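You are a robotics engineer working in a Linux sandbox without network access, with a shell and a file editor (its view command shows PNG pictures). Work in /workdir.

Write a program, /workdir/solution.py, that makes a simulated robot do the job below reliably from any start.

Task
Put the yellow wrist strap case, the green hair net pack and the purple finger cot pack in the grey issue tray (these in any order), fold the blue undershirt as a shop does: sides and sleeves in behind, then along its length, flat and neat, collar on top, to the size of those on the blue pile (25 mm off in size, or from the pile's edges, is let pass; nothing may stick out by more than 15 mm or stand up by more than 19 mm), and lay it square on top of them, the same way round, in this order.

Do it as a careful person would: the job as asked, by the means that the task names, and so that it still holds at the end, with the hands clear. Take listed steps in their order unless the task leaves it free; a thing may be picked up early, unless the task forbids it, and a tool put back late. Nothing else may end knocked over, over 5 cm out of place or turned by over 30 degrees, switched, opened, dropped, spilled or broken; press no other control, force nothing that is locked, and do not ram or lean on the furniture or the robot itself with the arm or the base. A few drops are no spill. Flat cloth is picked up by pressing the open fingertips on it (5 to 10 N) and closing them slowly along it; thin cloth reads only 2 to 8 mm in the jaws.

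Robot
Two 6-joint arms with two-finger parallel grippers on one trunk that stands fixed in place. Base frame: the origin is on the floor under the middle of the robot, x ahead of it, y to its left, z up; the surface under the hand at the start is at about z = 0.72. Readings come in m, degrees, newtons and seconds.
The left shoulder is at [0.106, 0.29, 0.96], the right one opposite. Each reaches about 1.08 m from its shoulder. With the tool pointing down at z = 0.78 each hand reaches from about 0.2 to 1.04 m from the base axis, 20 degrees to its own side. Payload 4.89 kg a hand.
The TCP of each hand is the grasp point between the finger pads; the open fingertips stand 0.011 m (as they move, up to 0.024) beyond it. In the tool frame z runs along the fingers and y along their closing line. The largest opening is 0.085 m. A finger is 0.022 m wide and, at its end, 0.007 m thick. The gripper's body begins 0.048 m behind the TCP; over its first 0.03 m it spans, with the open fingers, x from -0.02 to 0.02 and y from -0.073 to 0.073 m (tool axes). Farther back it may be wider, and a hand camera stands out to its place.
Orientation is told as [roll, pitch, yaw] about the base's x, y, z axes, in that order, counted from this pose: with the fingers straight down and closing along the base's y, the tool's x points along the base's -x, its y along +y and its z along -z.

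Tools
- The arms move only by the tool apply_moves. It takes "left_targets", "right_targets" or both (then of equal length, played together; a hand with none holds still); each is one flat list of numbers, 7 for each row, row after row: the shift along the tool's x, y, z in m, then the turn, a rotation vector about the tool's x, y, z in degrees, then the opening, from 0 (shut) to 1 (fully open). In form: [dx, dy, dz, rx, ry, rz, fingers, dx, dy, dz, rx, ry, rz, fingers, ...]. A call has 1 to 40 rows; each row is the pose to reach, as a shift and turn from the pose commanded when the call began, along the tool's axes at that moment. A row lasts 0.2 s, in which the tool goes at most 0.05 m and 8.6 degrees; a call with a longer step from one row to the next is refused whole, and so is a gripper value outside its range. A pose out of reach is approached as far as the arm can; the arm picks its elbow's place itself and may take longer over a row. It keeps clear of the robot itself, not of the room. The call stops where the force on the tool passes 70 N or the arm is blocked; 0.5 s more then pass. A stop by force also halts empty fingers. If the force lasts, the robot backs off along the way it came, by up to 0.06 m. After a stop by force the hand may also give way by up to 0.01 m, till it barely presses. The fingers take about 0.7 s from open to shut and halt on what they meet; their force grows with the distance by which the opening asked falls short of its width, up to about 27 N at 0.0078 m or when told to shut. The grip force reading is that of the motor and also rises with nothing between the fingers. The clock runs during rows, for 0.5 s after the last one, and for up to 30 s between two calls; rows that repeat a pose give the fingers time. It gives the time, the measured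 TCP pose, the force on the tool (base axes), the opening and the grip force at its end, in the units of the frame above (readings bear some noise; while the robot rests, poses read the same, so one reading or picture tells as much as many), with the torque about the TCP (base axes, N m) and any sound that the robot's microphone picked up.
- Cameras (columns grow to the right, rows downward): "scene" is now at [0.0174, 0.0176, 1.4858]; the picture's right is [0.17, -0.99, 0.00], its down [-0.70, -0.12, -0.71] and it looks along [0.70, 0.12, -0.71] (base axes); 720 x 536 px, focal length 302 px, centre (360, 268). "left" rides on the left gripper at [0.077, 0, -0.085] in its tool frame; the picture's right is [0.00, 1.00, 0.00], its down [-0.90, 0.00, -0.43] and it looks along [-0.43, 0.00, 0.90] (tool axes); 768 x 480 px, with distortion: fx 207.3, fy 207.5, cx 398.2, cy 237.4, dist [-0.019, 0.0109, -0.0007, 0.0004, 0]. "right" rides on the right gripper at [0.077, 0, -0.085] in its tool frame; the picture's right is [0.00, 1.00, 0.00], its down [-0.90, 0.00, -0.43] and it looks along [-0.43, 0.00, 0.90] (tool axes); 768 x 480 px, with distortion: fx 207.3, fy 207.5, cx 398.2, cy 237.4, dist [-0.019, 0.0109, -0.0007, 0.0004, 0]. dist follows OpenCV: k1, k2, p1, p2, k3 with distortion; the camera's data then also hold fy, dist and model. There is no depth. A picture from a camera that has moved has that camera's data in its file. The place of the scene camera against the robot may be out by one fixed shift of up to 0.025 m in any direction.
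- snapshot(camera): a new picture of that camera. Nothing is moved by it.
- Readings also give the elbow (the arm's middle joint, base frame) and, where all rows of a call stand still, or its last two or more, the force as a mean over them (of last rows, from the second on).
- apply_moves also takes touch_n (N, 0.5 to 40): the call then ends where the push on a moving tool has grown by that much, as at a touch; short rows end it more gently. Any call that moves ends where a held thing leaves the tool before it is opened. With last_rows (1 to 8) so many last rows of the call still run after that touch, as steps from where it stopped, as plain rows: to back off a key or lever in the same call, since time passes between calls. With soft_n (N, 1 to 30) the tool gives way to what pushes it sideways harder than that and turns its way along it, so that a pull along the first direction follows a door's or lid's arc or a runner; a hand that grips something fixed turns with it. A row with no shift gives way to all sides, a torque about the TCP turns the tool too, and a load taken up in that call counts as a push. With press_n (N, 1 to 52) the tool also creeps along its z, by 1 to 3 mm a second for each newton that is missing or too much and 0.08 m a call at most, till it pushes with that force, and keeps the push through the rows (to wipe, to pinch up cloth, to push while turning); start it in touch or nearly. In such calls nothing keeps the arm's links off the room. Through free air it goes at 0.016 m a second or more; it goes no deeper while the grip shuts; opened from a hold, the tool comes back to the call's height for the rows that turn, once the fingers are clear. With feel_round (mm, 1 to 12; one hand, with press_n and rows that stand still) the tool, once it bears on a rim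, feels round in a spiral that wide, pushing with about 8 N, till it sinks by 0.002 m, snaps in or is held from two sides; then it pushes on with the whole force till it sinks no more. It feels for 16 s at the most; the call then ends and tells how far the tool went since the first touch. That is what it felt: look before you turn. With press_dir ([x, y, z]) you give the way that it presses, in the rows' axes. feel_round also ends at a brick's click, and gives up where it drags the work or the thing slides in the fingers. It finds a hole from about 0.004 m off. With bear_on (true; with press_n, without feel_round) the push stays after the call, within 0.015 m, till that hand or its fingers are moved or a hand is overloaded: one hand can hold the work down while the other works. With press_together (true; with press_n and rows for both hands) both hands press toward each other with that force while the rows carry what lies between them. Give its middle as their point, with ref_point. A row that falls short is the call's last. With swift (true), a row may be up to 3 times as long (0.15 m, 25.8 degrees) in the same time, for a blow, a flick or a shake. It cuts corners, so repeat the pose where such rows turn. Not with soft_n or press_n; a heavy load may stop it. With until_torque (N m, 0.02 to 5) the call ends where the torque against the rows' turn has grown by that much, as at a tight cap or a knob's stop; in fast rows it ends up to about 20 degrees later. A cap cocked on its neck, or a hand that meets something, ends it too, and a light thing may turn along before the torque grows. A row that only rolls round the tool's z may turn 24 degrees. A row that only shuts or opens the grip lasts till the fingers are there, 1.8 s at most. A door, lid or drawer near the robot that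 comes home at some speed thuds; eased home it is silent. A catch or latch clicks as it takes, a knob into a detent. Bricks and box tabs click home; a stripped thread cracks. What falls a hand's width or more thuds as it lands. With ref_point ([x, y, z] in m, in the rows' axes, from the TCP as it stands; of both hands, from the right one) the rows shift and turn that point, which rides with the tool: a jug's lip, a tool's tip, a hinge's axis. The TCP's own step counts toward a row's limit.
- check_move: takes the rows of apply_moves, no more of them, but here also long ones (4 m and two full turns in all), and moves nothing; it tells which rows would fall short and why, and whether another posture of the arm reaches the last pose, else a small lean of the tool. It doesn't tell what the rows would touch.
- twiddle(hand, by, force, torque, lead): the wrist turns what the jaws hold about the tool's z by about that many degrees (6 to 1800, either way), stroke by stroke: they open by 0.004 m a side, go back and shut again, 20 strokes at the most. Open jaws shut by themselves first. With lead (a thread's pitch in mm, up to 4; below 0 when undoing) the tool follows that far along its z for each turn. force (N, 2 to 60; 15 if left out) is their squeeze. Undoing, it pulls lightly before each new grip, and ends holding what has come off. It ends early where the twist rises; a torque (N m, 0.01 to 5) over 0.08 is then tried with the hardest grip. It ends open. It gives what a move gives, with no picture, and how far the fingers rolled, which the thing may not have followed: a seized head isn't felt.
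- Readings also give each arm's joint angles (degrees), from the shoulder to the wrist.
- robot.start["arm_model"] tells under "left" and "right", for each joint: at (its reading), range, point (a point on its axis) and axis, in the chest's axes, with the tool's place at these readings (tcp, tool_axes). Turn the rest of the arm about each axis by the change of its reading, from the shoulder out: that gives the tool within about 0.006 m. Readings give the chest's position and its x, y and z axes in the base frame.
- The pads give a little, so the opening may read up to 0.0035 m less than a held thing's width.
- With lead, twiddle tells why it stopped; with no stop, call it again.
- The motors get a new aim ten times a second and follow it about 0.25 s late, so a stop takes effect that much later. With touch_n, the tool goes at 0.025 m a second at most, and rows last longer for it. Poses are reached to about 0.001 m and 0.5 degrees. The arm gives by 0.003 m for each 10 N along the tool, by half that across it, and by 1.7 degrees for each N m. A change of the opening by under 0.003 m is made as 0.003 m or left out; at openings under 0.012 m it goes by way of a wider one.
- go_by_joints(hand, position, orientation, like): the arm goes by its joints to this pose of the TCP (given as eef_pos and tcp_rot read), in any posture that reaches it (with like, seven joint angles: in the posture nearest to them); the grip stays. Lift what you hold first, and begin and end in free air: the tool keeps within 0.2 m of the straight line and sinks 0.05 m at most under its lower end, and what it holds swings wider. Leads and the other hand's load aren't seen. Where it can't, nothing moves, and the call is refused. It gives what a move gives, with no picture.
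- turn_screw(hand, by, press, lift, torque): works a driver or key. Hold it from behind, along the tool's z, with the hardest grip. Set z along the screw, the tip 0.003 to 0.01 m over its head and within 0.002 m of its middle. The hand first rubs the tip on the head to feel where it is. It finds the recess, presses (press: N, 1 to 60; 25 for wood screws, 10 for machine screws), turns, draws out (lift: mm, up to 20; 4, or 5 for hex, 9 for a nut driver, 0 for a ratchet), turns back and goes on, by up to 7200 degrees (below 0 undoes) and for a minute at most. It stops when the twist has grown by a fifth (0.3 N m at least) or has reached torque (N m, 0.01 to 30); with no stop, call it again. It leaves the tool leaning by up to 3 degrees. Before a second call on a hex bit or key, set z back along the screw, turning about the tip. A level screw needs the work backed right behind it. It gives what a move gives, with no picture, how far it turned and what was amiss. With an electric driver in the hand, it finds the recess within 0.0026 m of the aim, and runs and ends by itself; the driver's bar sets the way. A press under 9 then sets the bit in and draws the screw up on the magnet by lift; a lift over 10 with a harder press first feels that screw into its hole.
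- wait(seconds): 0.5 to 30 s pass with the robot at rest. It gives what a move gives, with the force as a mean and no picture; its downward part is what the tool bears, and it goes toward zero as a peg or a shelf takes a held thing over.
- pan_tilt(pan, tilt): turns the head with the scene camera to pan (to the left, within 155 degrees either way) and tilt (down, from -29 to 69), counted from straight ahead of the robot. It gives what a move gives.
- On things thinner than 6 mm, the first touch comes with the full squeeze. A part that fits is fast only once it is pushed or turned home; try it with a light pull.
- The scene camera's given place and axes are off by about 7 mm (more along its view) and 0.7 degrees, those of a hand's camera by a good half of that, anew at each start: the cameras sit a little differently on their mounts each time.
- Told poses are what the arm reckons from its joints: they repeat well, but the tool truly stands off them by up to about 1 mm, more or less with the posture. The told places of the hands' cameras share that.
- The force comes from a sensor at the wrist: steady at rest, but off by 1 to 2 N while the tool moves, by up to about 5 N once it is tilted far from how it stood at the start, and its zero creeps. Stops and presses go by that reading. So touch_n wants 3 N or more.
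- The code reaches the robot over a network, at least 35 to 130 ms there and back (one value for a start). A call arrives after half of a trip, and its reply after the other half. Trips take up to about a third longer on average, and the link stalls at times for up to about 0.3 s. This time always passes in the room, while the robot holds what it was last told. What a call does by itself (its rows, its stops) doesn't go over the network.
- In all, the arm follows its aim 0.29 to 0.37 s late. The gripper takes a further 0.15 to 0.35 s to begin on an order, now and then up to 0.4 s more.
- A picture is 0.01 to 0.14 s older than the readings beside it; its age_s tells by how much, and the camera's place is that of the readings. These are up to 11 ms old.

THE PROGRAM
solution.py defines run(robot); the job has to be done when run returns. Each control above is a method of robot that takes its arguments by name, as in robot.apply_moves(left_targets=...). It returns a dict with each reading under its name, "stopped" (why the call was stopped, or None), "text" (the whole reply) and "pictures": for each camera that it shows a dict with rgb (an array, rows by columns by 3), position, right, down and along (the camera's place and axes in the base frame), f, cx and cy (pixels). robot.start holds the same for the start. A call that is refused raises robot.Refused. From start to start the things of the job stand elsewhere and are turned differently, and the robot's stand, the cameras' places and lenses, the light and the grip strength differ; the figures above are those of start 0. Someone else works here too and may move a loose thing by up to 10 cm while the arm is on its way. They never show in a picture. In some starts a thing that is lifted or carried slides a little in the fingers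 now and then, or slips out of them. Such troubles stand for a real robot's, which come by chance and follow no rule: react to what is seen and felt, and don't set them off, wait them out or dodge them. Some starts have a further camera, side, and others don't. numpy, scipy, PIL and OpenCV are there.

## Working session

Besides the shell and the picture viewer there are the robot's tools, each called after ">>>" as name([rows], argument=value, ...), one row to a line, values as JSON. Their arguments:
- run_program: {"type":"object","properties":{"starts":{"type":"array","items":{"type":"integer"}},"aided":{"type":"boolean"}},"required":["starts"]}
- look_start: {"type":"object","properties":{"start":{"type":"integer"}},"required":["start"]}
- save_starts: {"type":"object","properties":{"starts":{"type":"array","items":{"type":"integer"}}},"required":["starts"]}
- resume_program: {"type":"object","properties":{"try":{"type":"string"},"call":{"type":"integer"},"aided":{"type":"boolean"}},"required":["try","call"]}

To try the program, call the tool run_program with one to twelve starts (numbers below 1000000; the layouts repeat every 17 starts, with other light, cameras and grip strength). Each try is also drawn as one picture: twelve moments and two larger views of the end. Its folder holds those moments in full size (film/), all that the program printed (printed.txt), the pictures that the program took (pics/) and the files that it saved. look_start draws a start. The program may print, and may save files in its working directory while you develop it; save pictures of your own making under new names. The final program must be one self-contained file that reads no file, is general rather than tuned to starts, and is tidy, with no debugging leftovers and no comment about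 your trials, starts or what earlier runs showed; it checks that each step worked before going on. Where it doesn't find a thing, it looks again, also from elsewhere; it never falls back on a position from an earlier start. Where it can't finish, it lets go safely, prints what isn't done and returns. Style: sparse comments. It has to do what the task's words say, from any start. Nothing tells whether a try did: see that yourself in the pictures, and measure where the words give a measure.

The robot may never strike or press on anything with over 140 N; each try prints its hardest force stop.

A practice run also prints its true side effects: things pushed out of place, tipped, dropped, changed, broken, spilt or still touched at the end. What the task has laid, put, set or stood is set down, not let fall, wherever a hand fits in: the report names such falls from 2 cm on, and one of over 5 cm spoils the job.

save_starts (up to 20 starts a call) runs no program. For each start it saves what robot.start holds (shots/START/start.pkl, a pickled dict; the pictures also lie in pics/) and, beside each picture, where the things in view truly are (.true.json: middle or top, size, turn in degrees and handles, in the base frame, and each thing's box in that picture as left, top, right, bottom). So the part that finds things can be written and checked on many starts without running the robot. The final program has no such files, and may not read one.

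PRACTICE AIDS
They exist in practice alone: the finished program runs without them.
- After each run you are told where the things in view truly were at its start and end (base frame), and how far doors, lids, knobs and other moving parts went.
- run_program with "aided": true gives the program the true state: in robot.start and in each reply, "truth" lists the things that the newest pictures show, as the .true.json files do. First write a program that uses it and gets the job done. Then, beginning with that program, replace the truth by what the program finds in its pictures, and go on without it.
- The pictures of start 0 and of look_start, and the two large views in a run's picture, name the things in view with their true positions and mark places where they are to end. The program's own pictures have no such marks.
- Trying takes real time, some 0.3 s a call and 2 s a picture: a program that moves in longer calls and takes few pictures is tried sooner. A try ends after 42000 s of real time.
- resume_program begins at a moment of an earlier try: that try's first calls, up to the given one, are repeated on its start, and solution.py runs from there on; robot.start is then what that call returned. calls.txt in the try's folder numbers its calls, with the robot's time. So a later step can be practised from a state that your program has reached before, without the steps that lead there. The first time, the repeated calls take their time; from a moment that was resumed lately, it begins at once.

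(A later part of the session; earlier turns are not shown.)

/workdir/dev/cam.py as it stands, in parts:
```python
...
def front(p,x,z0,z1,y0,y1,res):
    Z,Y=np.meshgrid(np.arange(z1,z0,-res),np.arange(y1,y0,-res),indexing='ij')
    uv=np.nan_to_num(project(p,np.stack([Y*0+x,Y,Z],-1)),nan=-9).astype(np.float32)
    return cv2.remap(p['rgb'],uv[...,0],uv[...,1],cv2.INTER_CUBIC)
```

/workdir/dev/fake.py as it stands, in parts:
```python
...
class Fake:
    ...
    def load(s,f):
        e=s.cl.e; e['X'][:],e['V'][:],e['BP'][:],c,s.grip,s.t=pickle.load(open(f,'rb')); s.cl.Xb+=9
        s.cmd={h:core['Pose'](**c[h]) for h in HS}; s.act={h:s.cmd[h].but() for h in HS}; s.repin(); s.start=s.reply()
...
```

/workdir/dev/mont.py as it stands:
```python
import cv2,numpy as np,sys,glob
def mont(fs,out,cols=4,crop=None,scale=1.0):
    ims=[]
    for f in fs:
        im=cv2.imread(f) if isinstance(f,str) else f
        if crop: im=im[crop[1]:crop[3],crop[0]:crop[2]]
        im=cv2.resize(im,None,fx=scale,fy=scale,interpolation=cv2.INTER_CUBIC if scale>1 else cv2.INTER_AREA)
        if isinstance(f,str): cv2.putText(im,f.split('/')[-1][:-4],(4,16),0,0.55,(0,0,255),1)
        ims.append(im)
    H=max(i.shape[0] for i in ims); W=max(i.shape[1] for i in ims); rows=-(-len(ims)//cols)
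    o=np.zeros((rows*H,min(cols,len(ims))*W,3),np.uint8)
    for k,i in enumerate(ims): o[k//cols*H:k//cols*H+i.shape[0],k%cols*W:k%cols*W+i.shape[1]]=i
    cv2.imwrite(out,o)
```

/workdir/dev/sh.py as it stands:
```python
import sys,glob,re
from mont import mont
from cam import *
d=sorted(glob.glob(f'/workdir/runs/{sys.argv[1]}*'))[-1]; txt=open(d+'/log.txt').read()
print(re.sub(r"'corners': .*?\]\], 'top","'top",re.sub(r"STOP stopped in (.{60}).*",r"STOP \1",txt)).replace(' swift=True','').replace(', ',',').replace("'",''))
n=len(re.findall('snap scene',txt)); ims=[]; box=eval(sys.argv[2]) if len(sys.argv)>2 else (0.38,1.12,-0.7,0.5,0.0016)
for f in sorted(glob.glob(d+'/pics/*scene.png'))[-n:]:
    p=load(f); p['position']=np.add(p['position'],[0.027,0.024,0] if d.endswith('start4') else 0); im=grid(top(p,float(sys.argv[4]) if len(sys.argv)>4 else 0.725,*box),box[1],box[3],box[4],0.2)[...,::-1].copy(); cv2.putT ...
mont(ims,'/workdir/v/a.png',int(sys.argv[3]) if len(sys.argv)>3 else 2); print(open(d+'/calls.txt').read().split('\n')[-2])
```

```bash
cd /workdir/dev; python sh.py 012 "(0.4,1.1,-0.45,0.45,0.0013)" 3; python -c "
from mont import *
fs=sorted(glob.glob('../runs/012_start4/pics/*scene.png'))[-3:]; a=cv2.imread('../v/a.png'); mont([cv2.imread(fs[0])[:,100:620],cv2.imread(fs[1])[:,100:620],a[:,a.shape[1]*2//3+50:-50]],'../v/a.png',3)"
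```

```text
#1 [2s t=None] snap scene {top_z: 1.355,own_corners: [[0.931,-0.345,1.346],[0.893,-0.257,0.914],[0.852,0.191,0.889],[0.986,0.168,1.169]],lies_open: 0.19,neck: [0.952,0.275,1.22]}
#2 [22s t=111.2] 11 |l [0.3788,0.3171,0.8006] F[-0.4,-1.9,-0.7] w0.0024 g7.9 |r [0.3814,-0.2906,0.7985] F[-0.8,1.5,-1.1] w0.0024 g26.0 
#3 [23s t=None] snap scene {top_z: 0.788,own_corners: [[0.384,-0.306,0.764],[0.434,-0.206,0.38],[0.438,0.168,0.517],[0.39,0.207,0.579]],lies_open: 0.16,neck: [0.413,0.324,0.648]}
#4 [50s t=114.9] 14 |l [0.9201,0.2986,0.8002] F[0.5,0.1,-0.6] w0.0024 g8.7 |r [0.9217,-0.2701,0.7998] F[-0.4,0.5,-0.2] w0.0024 g25.3 
#5 [61s t=117.8] 8 |l [0.5988,0.5005,1.0808] F[0.3,-0.6,-0.6] w0.0405 g0.1 |r [0.6006,-0.5,1.0781] F[-0.4,-0.4,-0.2] w0.0405 g0.1 
#6 [62s t=None] snap scene {top_z: 0.788,own_corners: [[0.915,-0.296,0.73],[0.571,-0.229,0.724],[0.518,0.232,0.742],[0.82,0.21,0.729]],lies_open: 0.7,neck: [0.836,0.311,0.722]}

49 117.9 s snapshot
```

View /workdir/v/a.png

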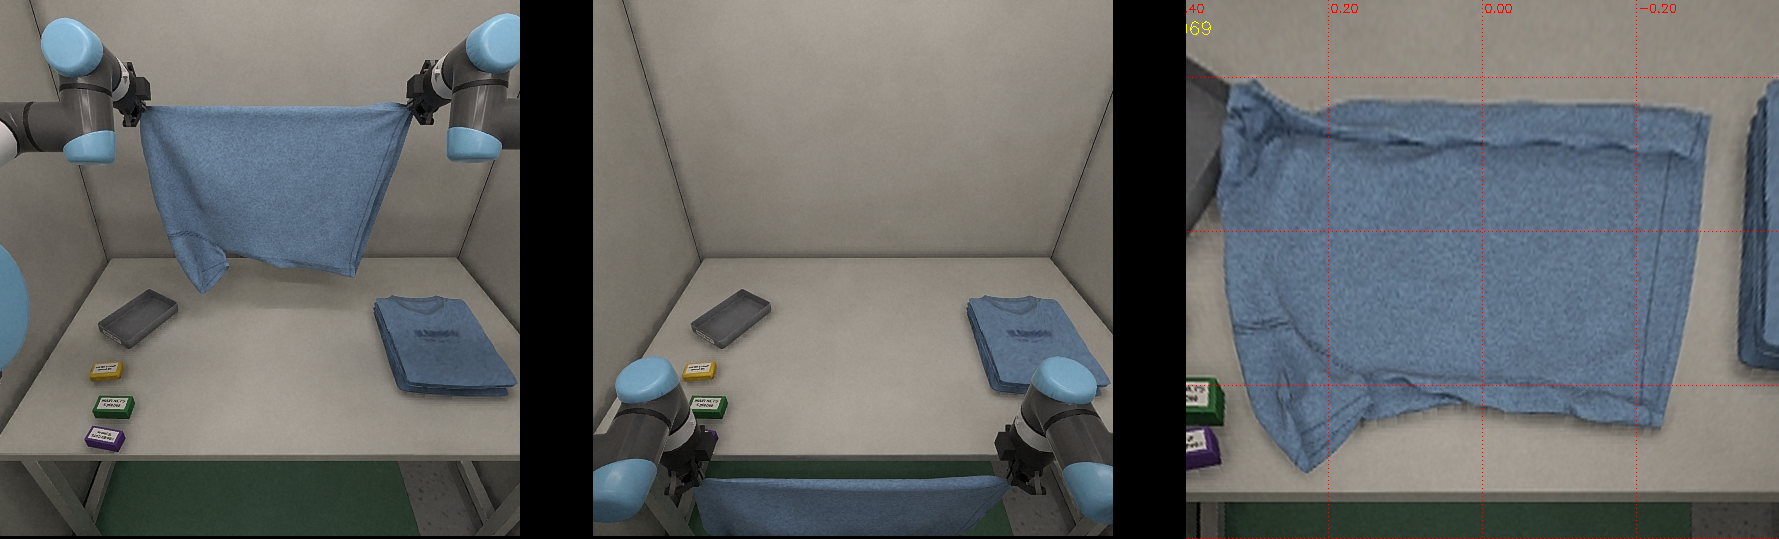

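```bash
cd /workdir/dev; python -c "
from mont import *; from cam import *
fs=sorted(glob.glob('../runs/012_start4/pics/*scene.png'))[-3:]
en=lambda im: np.clip((im.astype(float)-[40,70,100])*2.2+30,0,255).astype(np.uint8)[...,::-1]
mont([en(front(load(fs[0]),0.9,0.8,1.4,-0.42,0.33,0.0009)),en(top(load(fs[2]),0.725,0.42,1.02,-0.38,0.36,0.0009))],'../v/a.png',2)"
```

```text
(no output)
```

View /workdir/v/a.png

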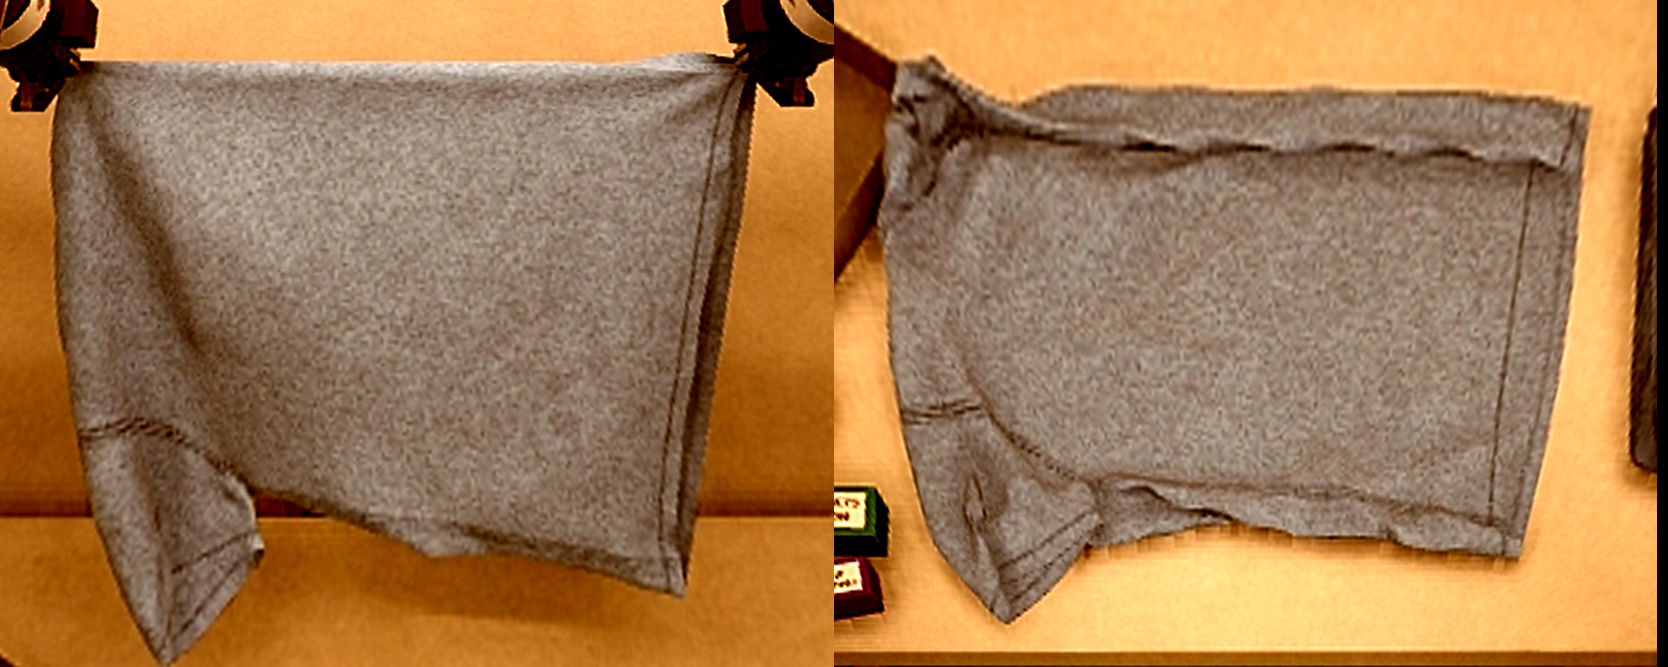

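```bash
cd /workdir && ls . parts dev runs && cat mk.sh && cat parts/a_core.py
```

```text
.:
dev
mk.sh
parts
pics
runs
shots
solution.py
start0
v

dev:
base0.py
cam.py
cloth.py
e1.py
e2.py
e3.py
e4.py
e5.py
e6.py
e_common.py
fake.py
fm.py
jit.py
load.py
load1.txt
load2.txt
mont.py
pr.py
sh.py
t1.py
two.sh
x1.py
x2.py
x3.py
x4.py

parts:
a_core.py
dbg.py

runs:
002_start0
003_start10
003_start11
003_start4
004_start10
004_start4
005_start4
006_start4
007_start4
008_start4
009_start4
010_start4
011_start4
012_start4
cat parts/a_core.py parts/dbg.py dev/e_common.py dev/$1.py > solution.py
import math

import cv2
import numpy as np
from scipy import ndimage, optimize
from scipy.spatial import cKDTree
from scipy.spatial.distance import cdist
from scipy.spatial.transform import Rotation

HANDS = ("left", "right")
SIDE = {"left": 1, "right": -1}
OTHER = {"left": "right", "right": "left"}
UP = np.array([0.0, 0.0, 1.0])
TOOL_DOWN = np.diag([-1.0, 1.0, -1.0])
JAW = 0.085
UPPER_ARM, FOREARM, WRIST_OFFSET, WRIST_LINK, TOOL_LINK = 0.425, 0.392, 0.134, 0.1, 0.242


class Trouble(Exception):
    pass


# ---------------------------------------------------------------- geometry

def norm(v):
    return float(np.linalg.norm(v))


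def unit(v):
    return np.asarray(v, float) / max(norm(v), 1e-9)


def heading(v):
    return math.degrees(math.atan2(v[1], v[0]))


def direction(degrees):
    return np.array([math.cos(math.radians(degrees)), math.sin(math.radians(degrees))])


def across(v):
    return np.array([-v[1], v[0]])


def wrap(angle, period=360.0):
    return (angle + period / 2) % period - period / 2


def at(xy, z):
    return np.array([xy[0], xy[1], z], float)


def turn(axis, degrees):
    return Rotation.from_rotvec(unit(axis) * degrees, degrees=True).as_matrix()


def tool(yaw=0.0, lean=0.0):
    """Fingers down, then tipped by `lean` toward the heading `yaw`; the jaws close across it."""
    return turn(UP, yaw) @ turn([0, 1, 0], -lean) @ TOOL_DOWN


def tip_drop(axes, width):
    """How far the lowest point of the fingers lies under the TCP."""
    reach = 0.0245 - 0.057 + math.sqrt(0.057 ** 2 - (width / 2 - 0.005) ** 2)
    return reach * -axes[2, 2] + 0.011 * abs(axes[2, 0]) + width / 2 * abs(axes[2, 1])


# ---------------------------------------------------------------- arms

class Pose:
    def __init__(self, p, axes, width):
        self.p, self.axes, self.width = np.array(p, float), axes, width

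    def but(self, p=None, axes=None, width=None, by=0.0):
        return Pose(np.add(self.p if p is None else p, by),
                    self.axes if axes is None else axes,
                    self.width if width is None else width)

    def turn_to(self, other):
        return Rotation.from_matrix(self.axes.T @ other.axes).as_rotvec(degrees=True)

    def toward(self, other, f):
        spin = Rotation.from_rotvec(self.turn_to(other) * f, degrees=True).as_matrix()
        return Pose(self.p + (other.p - self.p) * f, self.axes @ spin,
                    self.width + (other.width - self.width) * f)


class Arms:
    """Queues rows for both hands and keeps track of the commanded poses."""

    def __init__(self, robot):
        self.robot = robot
        self.reading = robot.start
        chest = np.array(robot.start["chest position"])
        self.base = {h: chest + [0.06, 0.42 * SIDE[h], 0.0] for h in HANDS}
        self.sent = {h: self.measured(h) for h in HANDS}
        self.queue = {h: [] for h in HANDS}

    def measured(self, hand):
        axes = Rotation.from_euler("xyz", self.reading[hand + "_tcp_rot"], degrees=True).as_matrix()
        return Pose(self.reading[hand + "_eef_pos"], axes @ TOOL_DOWN, min(self.width(hand), JAW))

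    def width(self, hand):
        return self.reading[hand + "_gripper_width"]

    def force(self, hand):
        return np.array(self.reading[hand + "_wrist_force"])

    def pose(self, hand):
        return self.queue[hand][-1] if self.queue[hand] else self.sent[hand]

    def bearing(self, hand, xy):
        """Heading of the arm's plane when the hand stands over xy."""
        v = np.asarray(xy)[:2] - self.base[hand][:2]
        return heading(v) + SIDE[hand] * math.degrees(math.asin(min(1.0, WRIST_OFFSET / norm(v))))

    def links(self, hand, p, axes):
        """The arm's joints from the shoulder to the TCP, or None if the pose is out of reach."""
        base, side, z = self.base[hand], SIDE[hand], axes[:, 2]
        wrist = p - TOOL_LINK * z
        if norm((wrist - base)[:2]) < 0.2:
            return None
        out = at(direction(self.bearing(hand, wrist)), 0)
        pitch = at(across(out), 0)
        if abs(z @ pitch) > 0.94:
            return None
        link = unit(np.cross(z, pitch))
        knuckle = wrist - WRIST_LINK * link
        r, h = (knuckle - base) @ out, knuckle[2] - base[2]
        cos = (r * r + h * h - UPPER_ARM ** 2 - FOREARM ** 2) / (2 * UPPER_ARM * FOREARM)
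        if not -0.88 < cos < 0.975:
            return None
        bend = math.acos(cos)
        lift = math.atan2(r, h) - math.atan2(FOREARM * math.sin(bend), UPPER_ARM + FOREARM * cos)
        nod = math.degrees(lift + bend + math.atan2(link[2], link @ out))
        roll = math.degrees(math.atan2(axes[:, 1] @ link, -axes[:, 0] @ link))
        if not (-1.6 < lift < 1.9 and -60 < nod < 268 and abs(roll) < 170):
            return None
        elbow = base + UPPER_ARM * (out * math.sin(lift) + UP * math.cos(lift))
        inward = -side * WRIST_OFFSET * pitch
        return np.array([base, base + inward, elbow + inward, elbow, knuckle - inward, knuckle, wrist, p])

    def reaches(self, hand, p, axes):
        return self.links(hand, p, axes) is not None

    def balls(self, hand, pose):
        """The arm as a chain of balls (x, y, z, radius), or None if the pose is out of reach."""
        links = self.links(hand, pose.p, pose.axes)
        if links is None:
            return None
        base, shoulder, upper, elbow, fore, knuckle, wrist, _ = links
        beyond = lambda a, b: a + 0.028 * unit(a - b)
        on_tool = lambda *v: pose.p + pose.axes @ v
        half = 0.035 + pose.width / 5
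        starts, ends, radii = map(np.array, zip(
            (base, beyond(shoulder, base), 0.06), (shoulder, upper, 0.058), (beyond(upper, elbow), elbow, 0.06),
            (elbow, fore, 0.042), (beyond(fore, knuckle), knuckle, 0.042), (beyond(knuckle, wrist), wrist, 0.042),
            (on_tool(0, 0, -0.27), on_tool(0, 0, -0.1), 0.042),
            (on_tool(0.04, 0, -0.12), on_tool(0.08, 0, -0.095), 0.022),
            (on_tool(0, -half, -0.075), on_tool(0, half, -0.075), 0.024),
            (on_tool(0, 0, -0.05), on_tool(0, 0, 0.01), 0.015)))
        points = np.linspace(starts, ends, 10, axis=1).reshape(-1, 3)
        return np.c_[points, np.repeat(radii, 10)]

    def gap(self, poses):
        """Free space between the two arms; negative also if a pose is out of reach."""
        a, b = (self.balls(h, poses[h]) for h in HANDS)
        if a is None or b is None:
            return -1.0
        return float((cdist(a[:, :3], b[:, :3]) - a[:, 3:] - b[:, 3]).min())

    def go(self, goals, speed=0.5, rows=1):
        """Queues straight moves that begin and end together."""
        if len(goals) > 1:
            self.level()
        for hand, goal in goals.items():
            start = self.pose(hand)
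            rows = max(rows, math.ceil(norm(goal.p - start.p) / (0.2 * speed)),
                       math.ceil(norm(start.turn_to(goal)) / (8.4 if speed < 0.25 else 20)))
        for hand, goal in goals.items():
            start = self.pose(hand)
            self.queue[hand] += [start.toward(goal, (i + 1) / rows) for i in range(rows)]

    def move(self, hand, p=None, axes=None, width=None, by=0.0, speed=0.5, rows=1):
        self.go({hand: self.pose(hand).but(p, axes, width, by)}, speed, rows)

    def level(self, extra=0):
        count = max(map(len, self.queue.values())) + extra
        for hand in HANDS:
            self.queue[hand] += [self.pose(hand)] * (count - len(self.queue[hand]))

    def play(self, **options):
        """Runs the queued rows; gives the reason if they were stopped."""
        hands = [h for h in HANDS if self.queue[h]]
        self.level()
        queue, self.queue = self.queue, {h: [] for h in HANDS}
        for first in range(0, len(queue["left"]), 40):
            call, swift = dict(options), False
            for hand in hands:
                start, poses = self.sent[hand], queue[hand][first:first + 40]
                call[hand + "_targets"] = [
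                    float(x) for q in poses
                    for x in (*(start.axes.T @ (q.p - start.p)), *start.turn_to(q), np.clip(q.width / JAW, 0, 1))]
                swift |= any(norm(b.p - a.p) > 0.0495 or norm(a.turn_to(b)) > 8.5
                             for a, b in zip([start] + poses, poses))
            if swift:
                call["swift"] = True
            self.reading = self.robot.apply_moves(**call)
            stopped = self.reading["stopped"]
            for hand in hands:
                aim, real = queue[hand][first:first + 40][-1], self.measured(hand)
                if norm(aim.turn_to(real)) > 4:
                    aim = real.but(width=aim.width)
                elif stopped or "press_n" in options or norm(aim.p - real.p) > 0.02:
                    aim = aim.but(real.p)
                self.sent[hand] = aim
            if stopped:
                return stopped
        return None
```

```bash
cd /workdir && cat parts/dbg.py dev/e_common.py dev/e5.py
```

```text
import time as _time, pickle as _pickle
def _log(*a): print(*a, file=open('log.txt', 'a'))
class Spy:
    def __init__(s, robot):
        s.r = robot; s.start = robot.start; s.t0 = _time.time(); s.n = 0; s.shirt = None; s.things = {}
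        s.note(robot.start); print('wall', _time.strftime('%H:%M:%S'))
    def note(s, r):
        for t in r.get('truth') or []:
            s.things[t['name']] = t
            if t['name'] == 'blue undershirt': s.shirt = t
    def __getattr__(s, name):
        def call(**kw):
            l = getattr(s.r, name)(**kw); s.n += 1; s.note(l)
            head = f"#{s.n} [{_time.time()-s.t0:.0f}s t={l.get('time_s')}]"
            if name == 'snapshot':
                t = [t for t in l.get('truth') or [] if t['name'] == 'blue undershirt']
                _log(head, 'snap', kw['camera'], *[{k: x[k] for k in x if k not in ('name', 'box', 'centre')} for x in t])
            elif name == 'check_move': print(head, l['text'])
            else:
                hs = [h for h in ('left', 'right') if h + '_targets' in kw]
                _log(head, name if name != 'apply_moves' else len(kw[hs[0] + '_targets']) // 7, *[f'{k}={v}' for k, v in kw.items() if 'targets' not in k],
                      *[f"|{h[0]} {np.round(l[h+'_eef_pos'],4).tolist()} F{l[h+'_wrist_force']} w{l[h+'_gripper_width']} g{l[h+'_finger_force']}" for h in hs], ('STOP ' + l['stopped'][:110]) if l['stopped'] else '')
            return l
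        return call
def resume_grips(arms):
    for h in HANDS:
        if arms.width(h) < 0.02 and arms.reading[h + '_finger_force'] > 2: arms.sent[h].width = 0.0

class Safe(Arms):
    def play(s,**o):
        for k in range(max(map(len,s.queue.values()))):
            P={h:(s.queue[h][k:k+1] or [s.pose(h)])[0] for h in HANDS}; g=s.gap(P)
            if g<0.015: print('GAP',k,g,[(P[h].p.round(2),s.reaches(h,P[h].p,P[h].axes)) for h in HANDS]); raise Trouble('gap')
        return Arms.play(s,**o)
class Ex:
    def __init__(s,robot):
        s.r=Spy(robot); s.a=Safe(s.r); s.T=0.72; resume_grips(s.a)
    def look(s,c='scene'):
        s.r.snapshot(camera=c); return np.array(s.r.shirt['own_corners']+[s.r.shirt['neck']])
    def down(s,h,xy,yaw=None):
        a,T=s.a,s.T; b=a.bearing(h,xy)
        for lean in (0,10,20,30,40):
            ax=tool(b if yaw is None or lean else b+wrap(yaw-b,180),lean)
            if a.reaches(h,at(xy,T+0.02),ax) and a.reaches(h,at(xy,T+0.12),ax): return ax
        return ax
    def pinch(s,h,xy,w=0.035,yaw=None,h0=0.015,n=5):
        a,T=s.a,s.T; ax=s.down(h,xy,yaw); z=T+tip_drop(ax,w)
        a.move(h,at(xy,T+0.15),ax,w); a.move(h,at(xy,z+h0),speed=0.3); a.play()
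        a.move(h,at(xy,z-0.004),speed=0.2)
        a.move(h,by=[0,0,0.001],width=0.012,rows=3); a.move(h,width=0); a.play(touch_n=n,last_rows=4)
    def high(s,h,xy,z): return Pose(at(xy,z),tool(s.a.bearing(h,xy),np.interp(z,[0.85,1.6],[10,85])),0)
    def trail(s,h,y0,top=1.5):
        a,T=s.a,s.T; sd=SIDE[h]
        a.move(h,by=[0,0,0.1])
        a.go({h:s.high(h,[0.68,y0],top)}); a.move(h,rows=2); a.play()
        c=s.look(); L=top-c[:,2].min(); print('hang',L)
        a.go({h:s.high(h,[0.68,y0],T+L)})
        a.go({h:s.high(h,[0.68,y0+sd*0.3],T+L-0.25)},speed=0.3); a.play()
        return int(c[:,2].argmin())
    def park(s,h):
        a=s.a; a.move(h,width=0.06); a.move(h,rows=1); a.move(h,by=[0,SIDE[h]*0.08,0.05]); a.move(h,[0.5,0.4*SIDE[h],1.1],tool(0,25)); a.level()
    def stretch(s,x,z,w0,w1,lean=60):
        a=s.a
        a.go({h:Pose([x,-0.05+w0/2*SIDE[h],z],tool(0,lean),0) for h in HANDS}); a.play()
        a.go({h:Pose([x,-0.05+w1/2*SIDE[h],z],tool(0,lean),0) for h in HANDS},speed=0.2); a.play(touch_n=3)
    def pinch2(s,pts,w=0.035,dz=0.0015,rows=4):
        a,T=s.a,s.T; ax={h:(v[1] if isinstance(v[1],np.ndarray) else s.down(h,*v)) for h,v in pts.items()}
        P=lambda h,w,z=0: Pose(at(pts[h][0],T+dz+z+tip_drop(ax[h],w)),ax[h],w)
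        a.go({h:P(h,w,0.07) for h in pts}); a.go({h:P(h,w,0.01) for h in pts},speed=0.2); a.go({h:P(h,w) for h in pts},rows=2); a.play()
        for k in range(rows): a.go({h:P(h,w*(1-(k+1)/rows)) for h in pts})
        a.play()
    def arc(s,h,to,height,n=6,z1=0.012,ax=None):
        a=s.a; q=a.pose(h); end=Pose(at(to,0),q.axes if ax is None else ax,0); end.p[2]=s.T+tip_drop(end.axes,0)+z1
        for k in range(1,n+1):
            t=math.pi*k/n; a.go({h:q.toward(end,(1-math.cos(t))/2).but(by=[0,0,height*math.sin(t)])},speed=0.24)
    def view(s):
        a=s.a; a.go({h:Pose([0.5,0.36*SIDE[h],1.05],tool(-SIDE[h]*50,15),a.pose(h).width) for h in HANDS}); a.play(); c=s.look(); s.r.snapshot(camera='right'); return c
    def grab(s,pts,w=0.035,dz=0.0008,z=None):
        a=s.a; T=z or s.T
        P=lambda h,z=0: Pose(at(pts[h][0],T+dz+z+tip_drop(pts[h][1],w)),pts[h][1],w)
        a.go({h:P(h,0.06) for h in pts}); a.go({h:P(h,0.008) for h in pts},speed=0.15); a.go({h:P(h) for h in pts}); a.play()
        a.go({h:P(h,0.001).but(width=0) for h in pts}); a.play(); assert min(a.width(h) for h in pts)>0.0005
    def side(s,c):
        H=c[:2][c[:2,0].argmax()][:2]; S=c[2:4][c[2:4,0].argmax()][:2]
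        t=unit(S-H); sg=1 if S[1]>H[1] else -1; up=direction(heading(t)+sg*14.5); out=-sg*across(up)
        return (lambda u,v: (H+out*(u-0.226)+up*(0.633-v)) if v>0.3 else S+out*(u-0.338)+up*(0.2-v)),heading(up)
    def line(s,x,z,yl,yr,lean=0,inward=0):
        R=turn([0,1,0],-lean); return {h:Pose([x,y,z],R@tool(-90*SIDE[h],inward),0) for h,y in zip(HANDS,(yl,yr))}
    def taut(s,by=0.05,n=3):
        a=s.a; d=unit(a.pose('left').p-a.pose('right').p)
        a.go({h:a.pose(h).but(by=d*by*SIDE[h]) for h in HANDS},speed=0.2); a.play(touch_n=n); w=norm(a.pose('left').p-a.pose('right').p); print('span',w); return w
    def drop(s,w=0.04):
        a=s.a; a.go({h:a.pose(h).but(width=w) for h in HANDS}); a.go({h:a.pose(h).but(by=UP*0.03-0.05*a.pose(h).axes[:,2]) for h in HANDS},speed=0.2)
        a.go({h:Pose([0.6,0.5*SIDE[h],1.08],tool(-SIDE[h]*45,0),w) for h in HANDS}); a.play(); return s.look()
    def sideways(s,yr=-0.31):
        a=s.a; a.go({h:a.pose(h).but(by=[0,0,0.12]) for h in HANDS})
        a.go(s.line(0.9,1.36,yr+0.55,yr+0.03,65),speed=0.4); a.play(); w=s.taut()-0.01
        a.go(s.line(0.95,1.33,yr+w,yr,65),speed=0.24); a.go(s.line(0.47,0.84,yr+w,yr,0),speed=0.24); a.go(s.line(0.56,0.765,yr+w-0.005,yr+0.005),speed=0.24); a.play(); return s.drop()
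    def comb(s,w,yr=-0.29,E=0.46):
        a=s.a; T=s.T
        a.go(s.line(E+0.1,T+0.07,yr+w,yr),speed=0.24); a.go(s.line(E+0.46,T+0.17,yr+w,yr),speed=0.24); a.go(s.line(E+0.46,T+0.08,yr+w-0.02,yr+0.02),speed=0.24); a.play(); return s.drop()

def run(robot):
    e=Ex(robot); a=e.a; T=e.T; robot=e.r; w=0.606; yr=-0.29
    e.look()
    a.go(e.line(0.55,1.15,yr+w,yr,15),speed=0.5); a.go(e.line(0.38,0.95,yr+w,yr),speed=0.5); a.go(e.line(0.38,0.8,yr+w,yr),speed=0.3); a.play(); e.look()
    c=e.comb(w)
```

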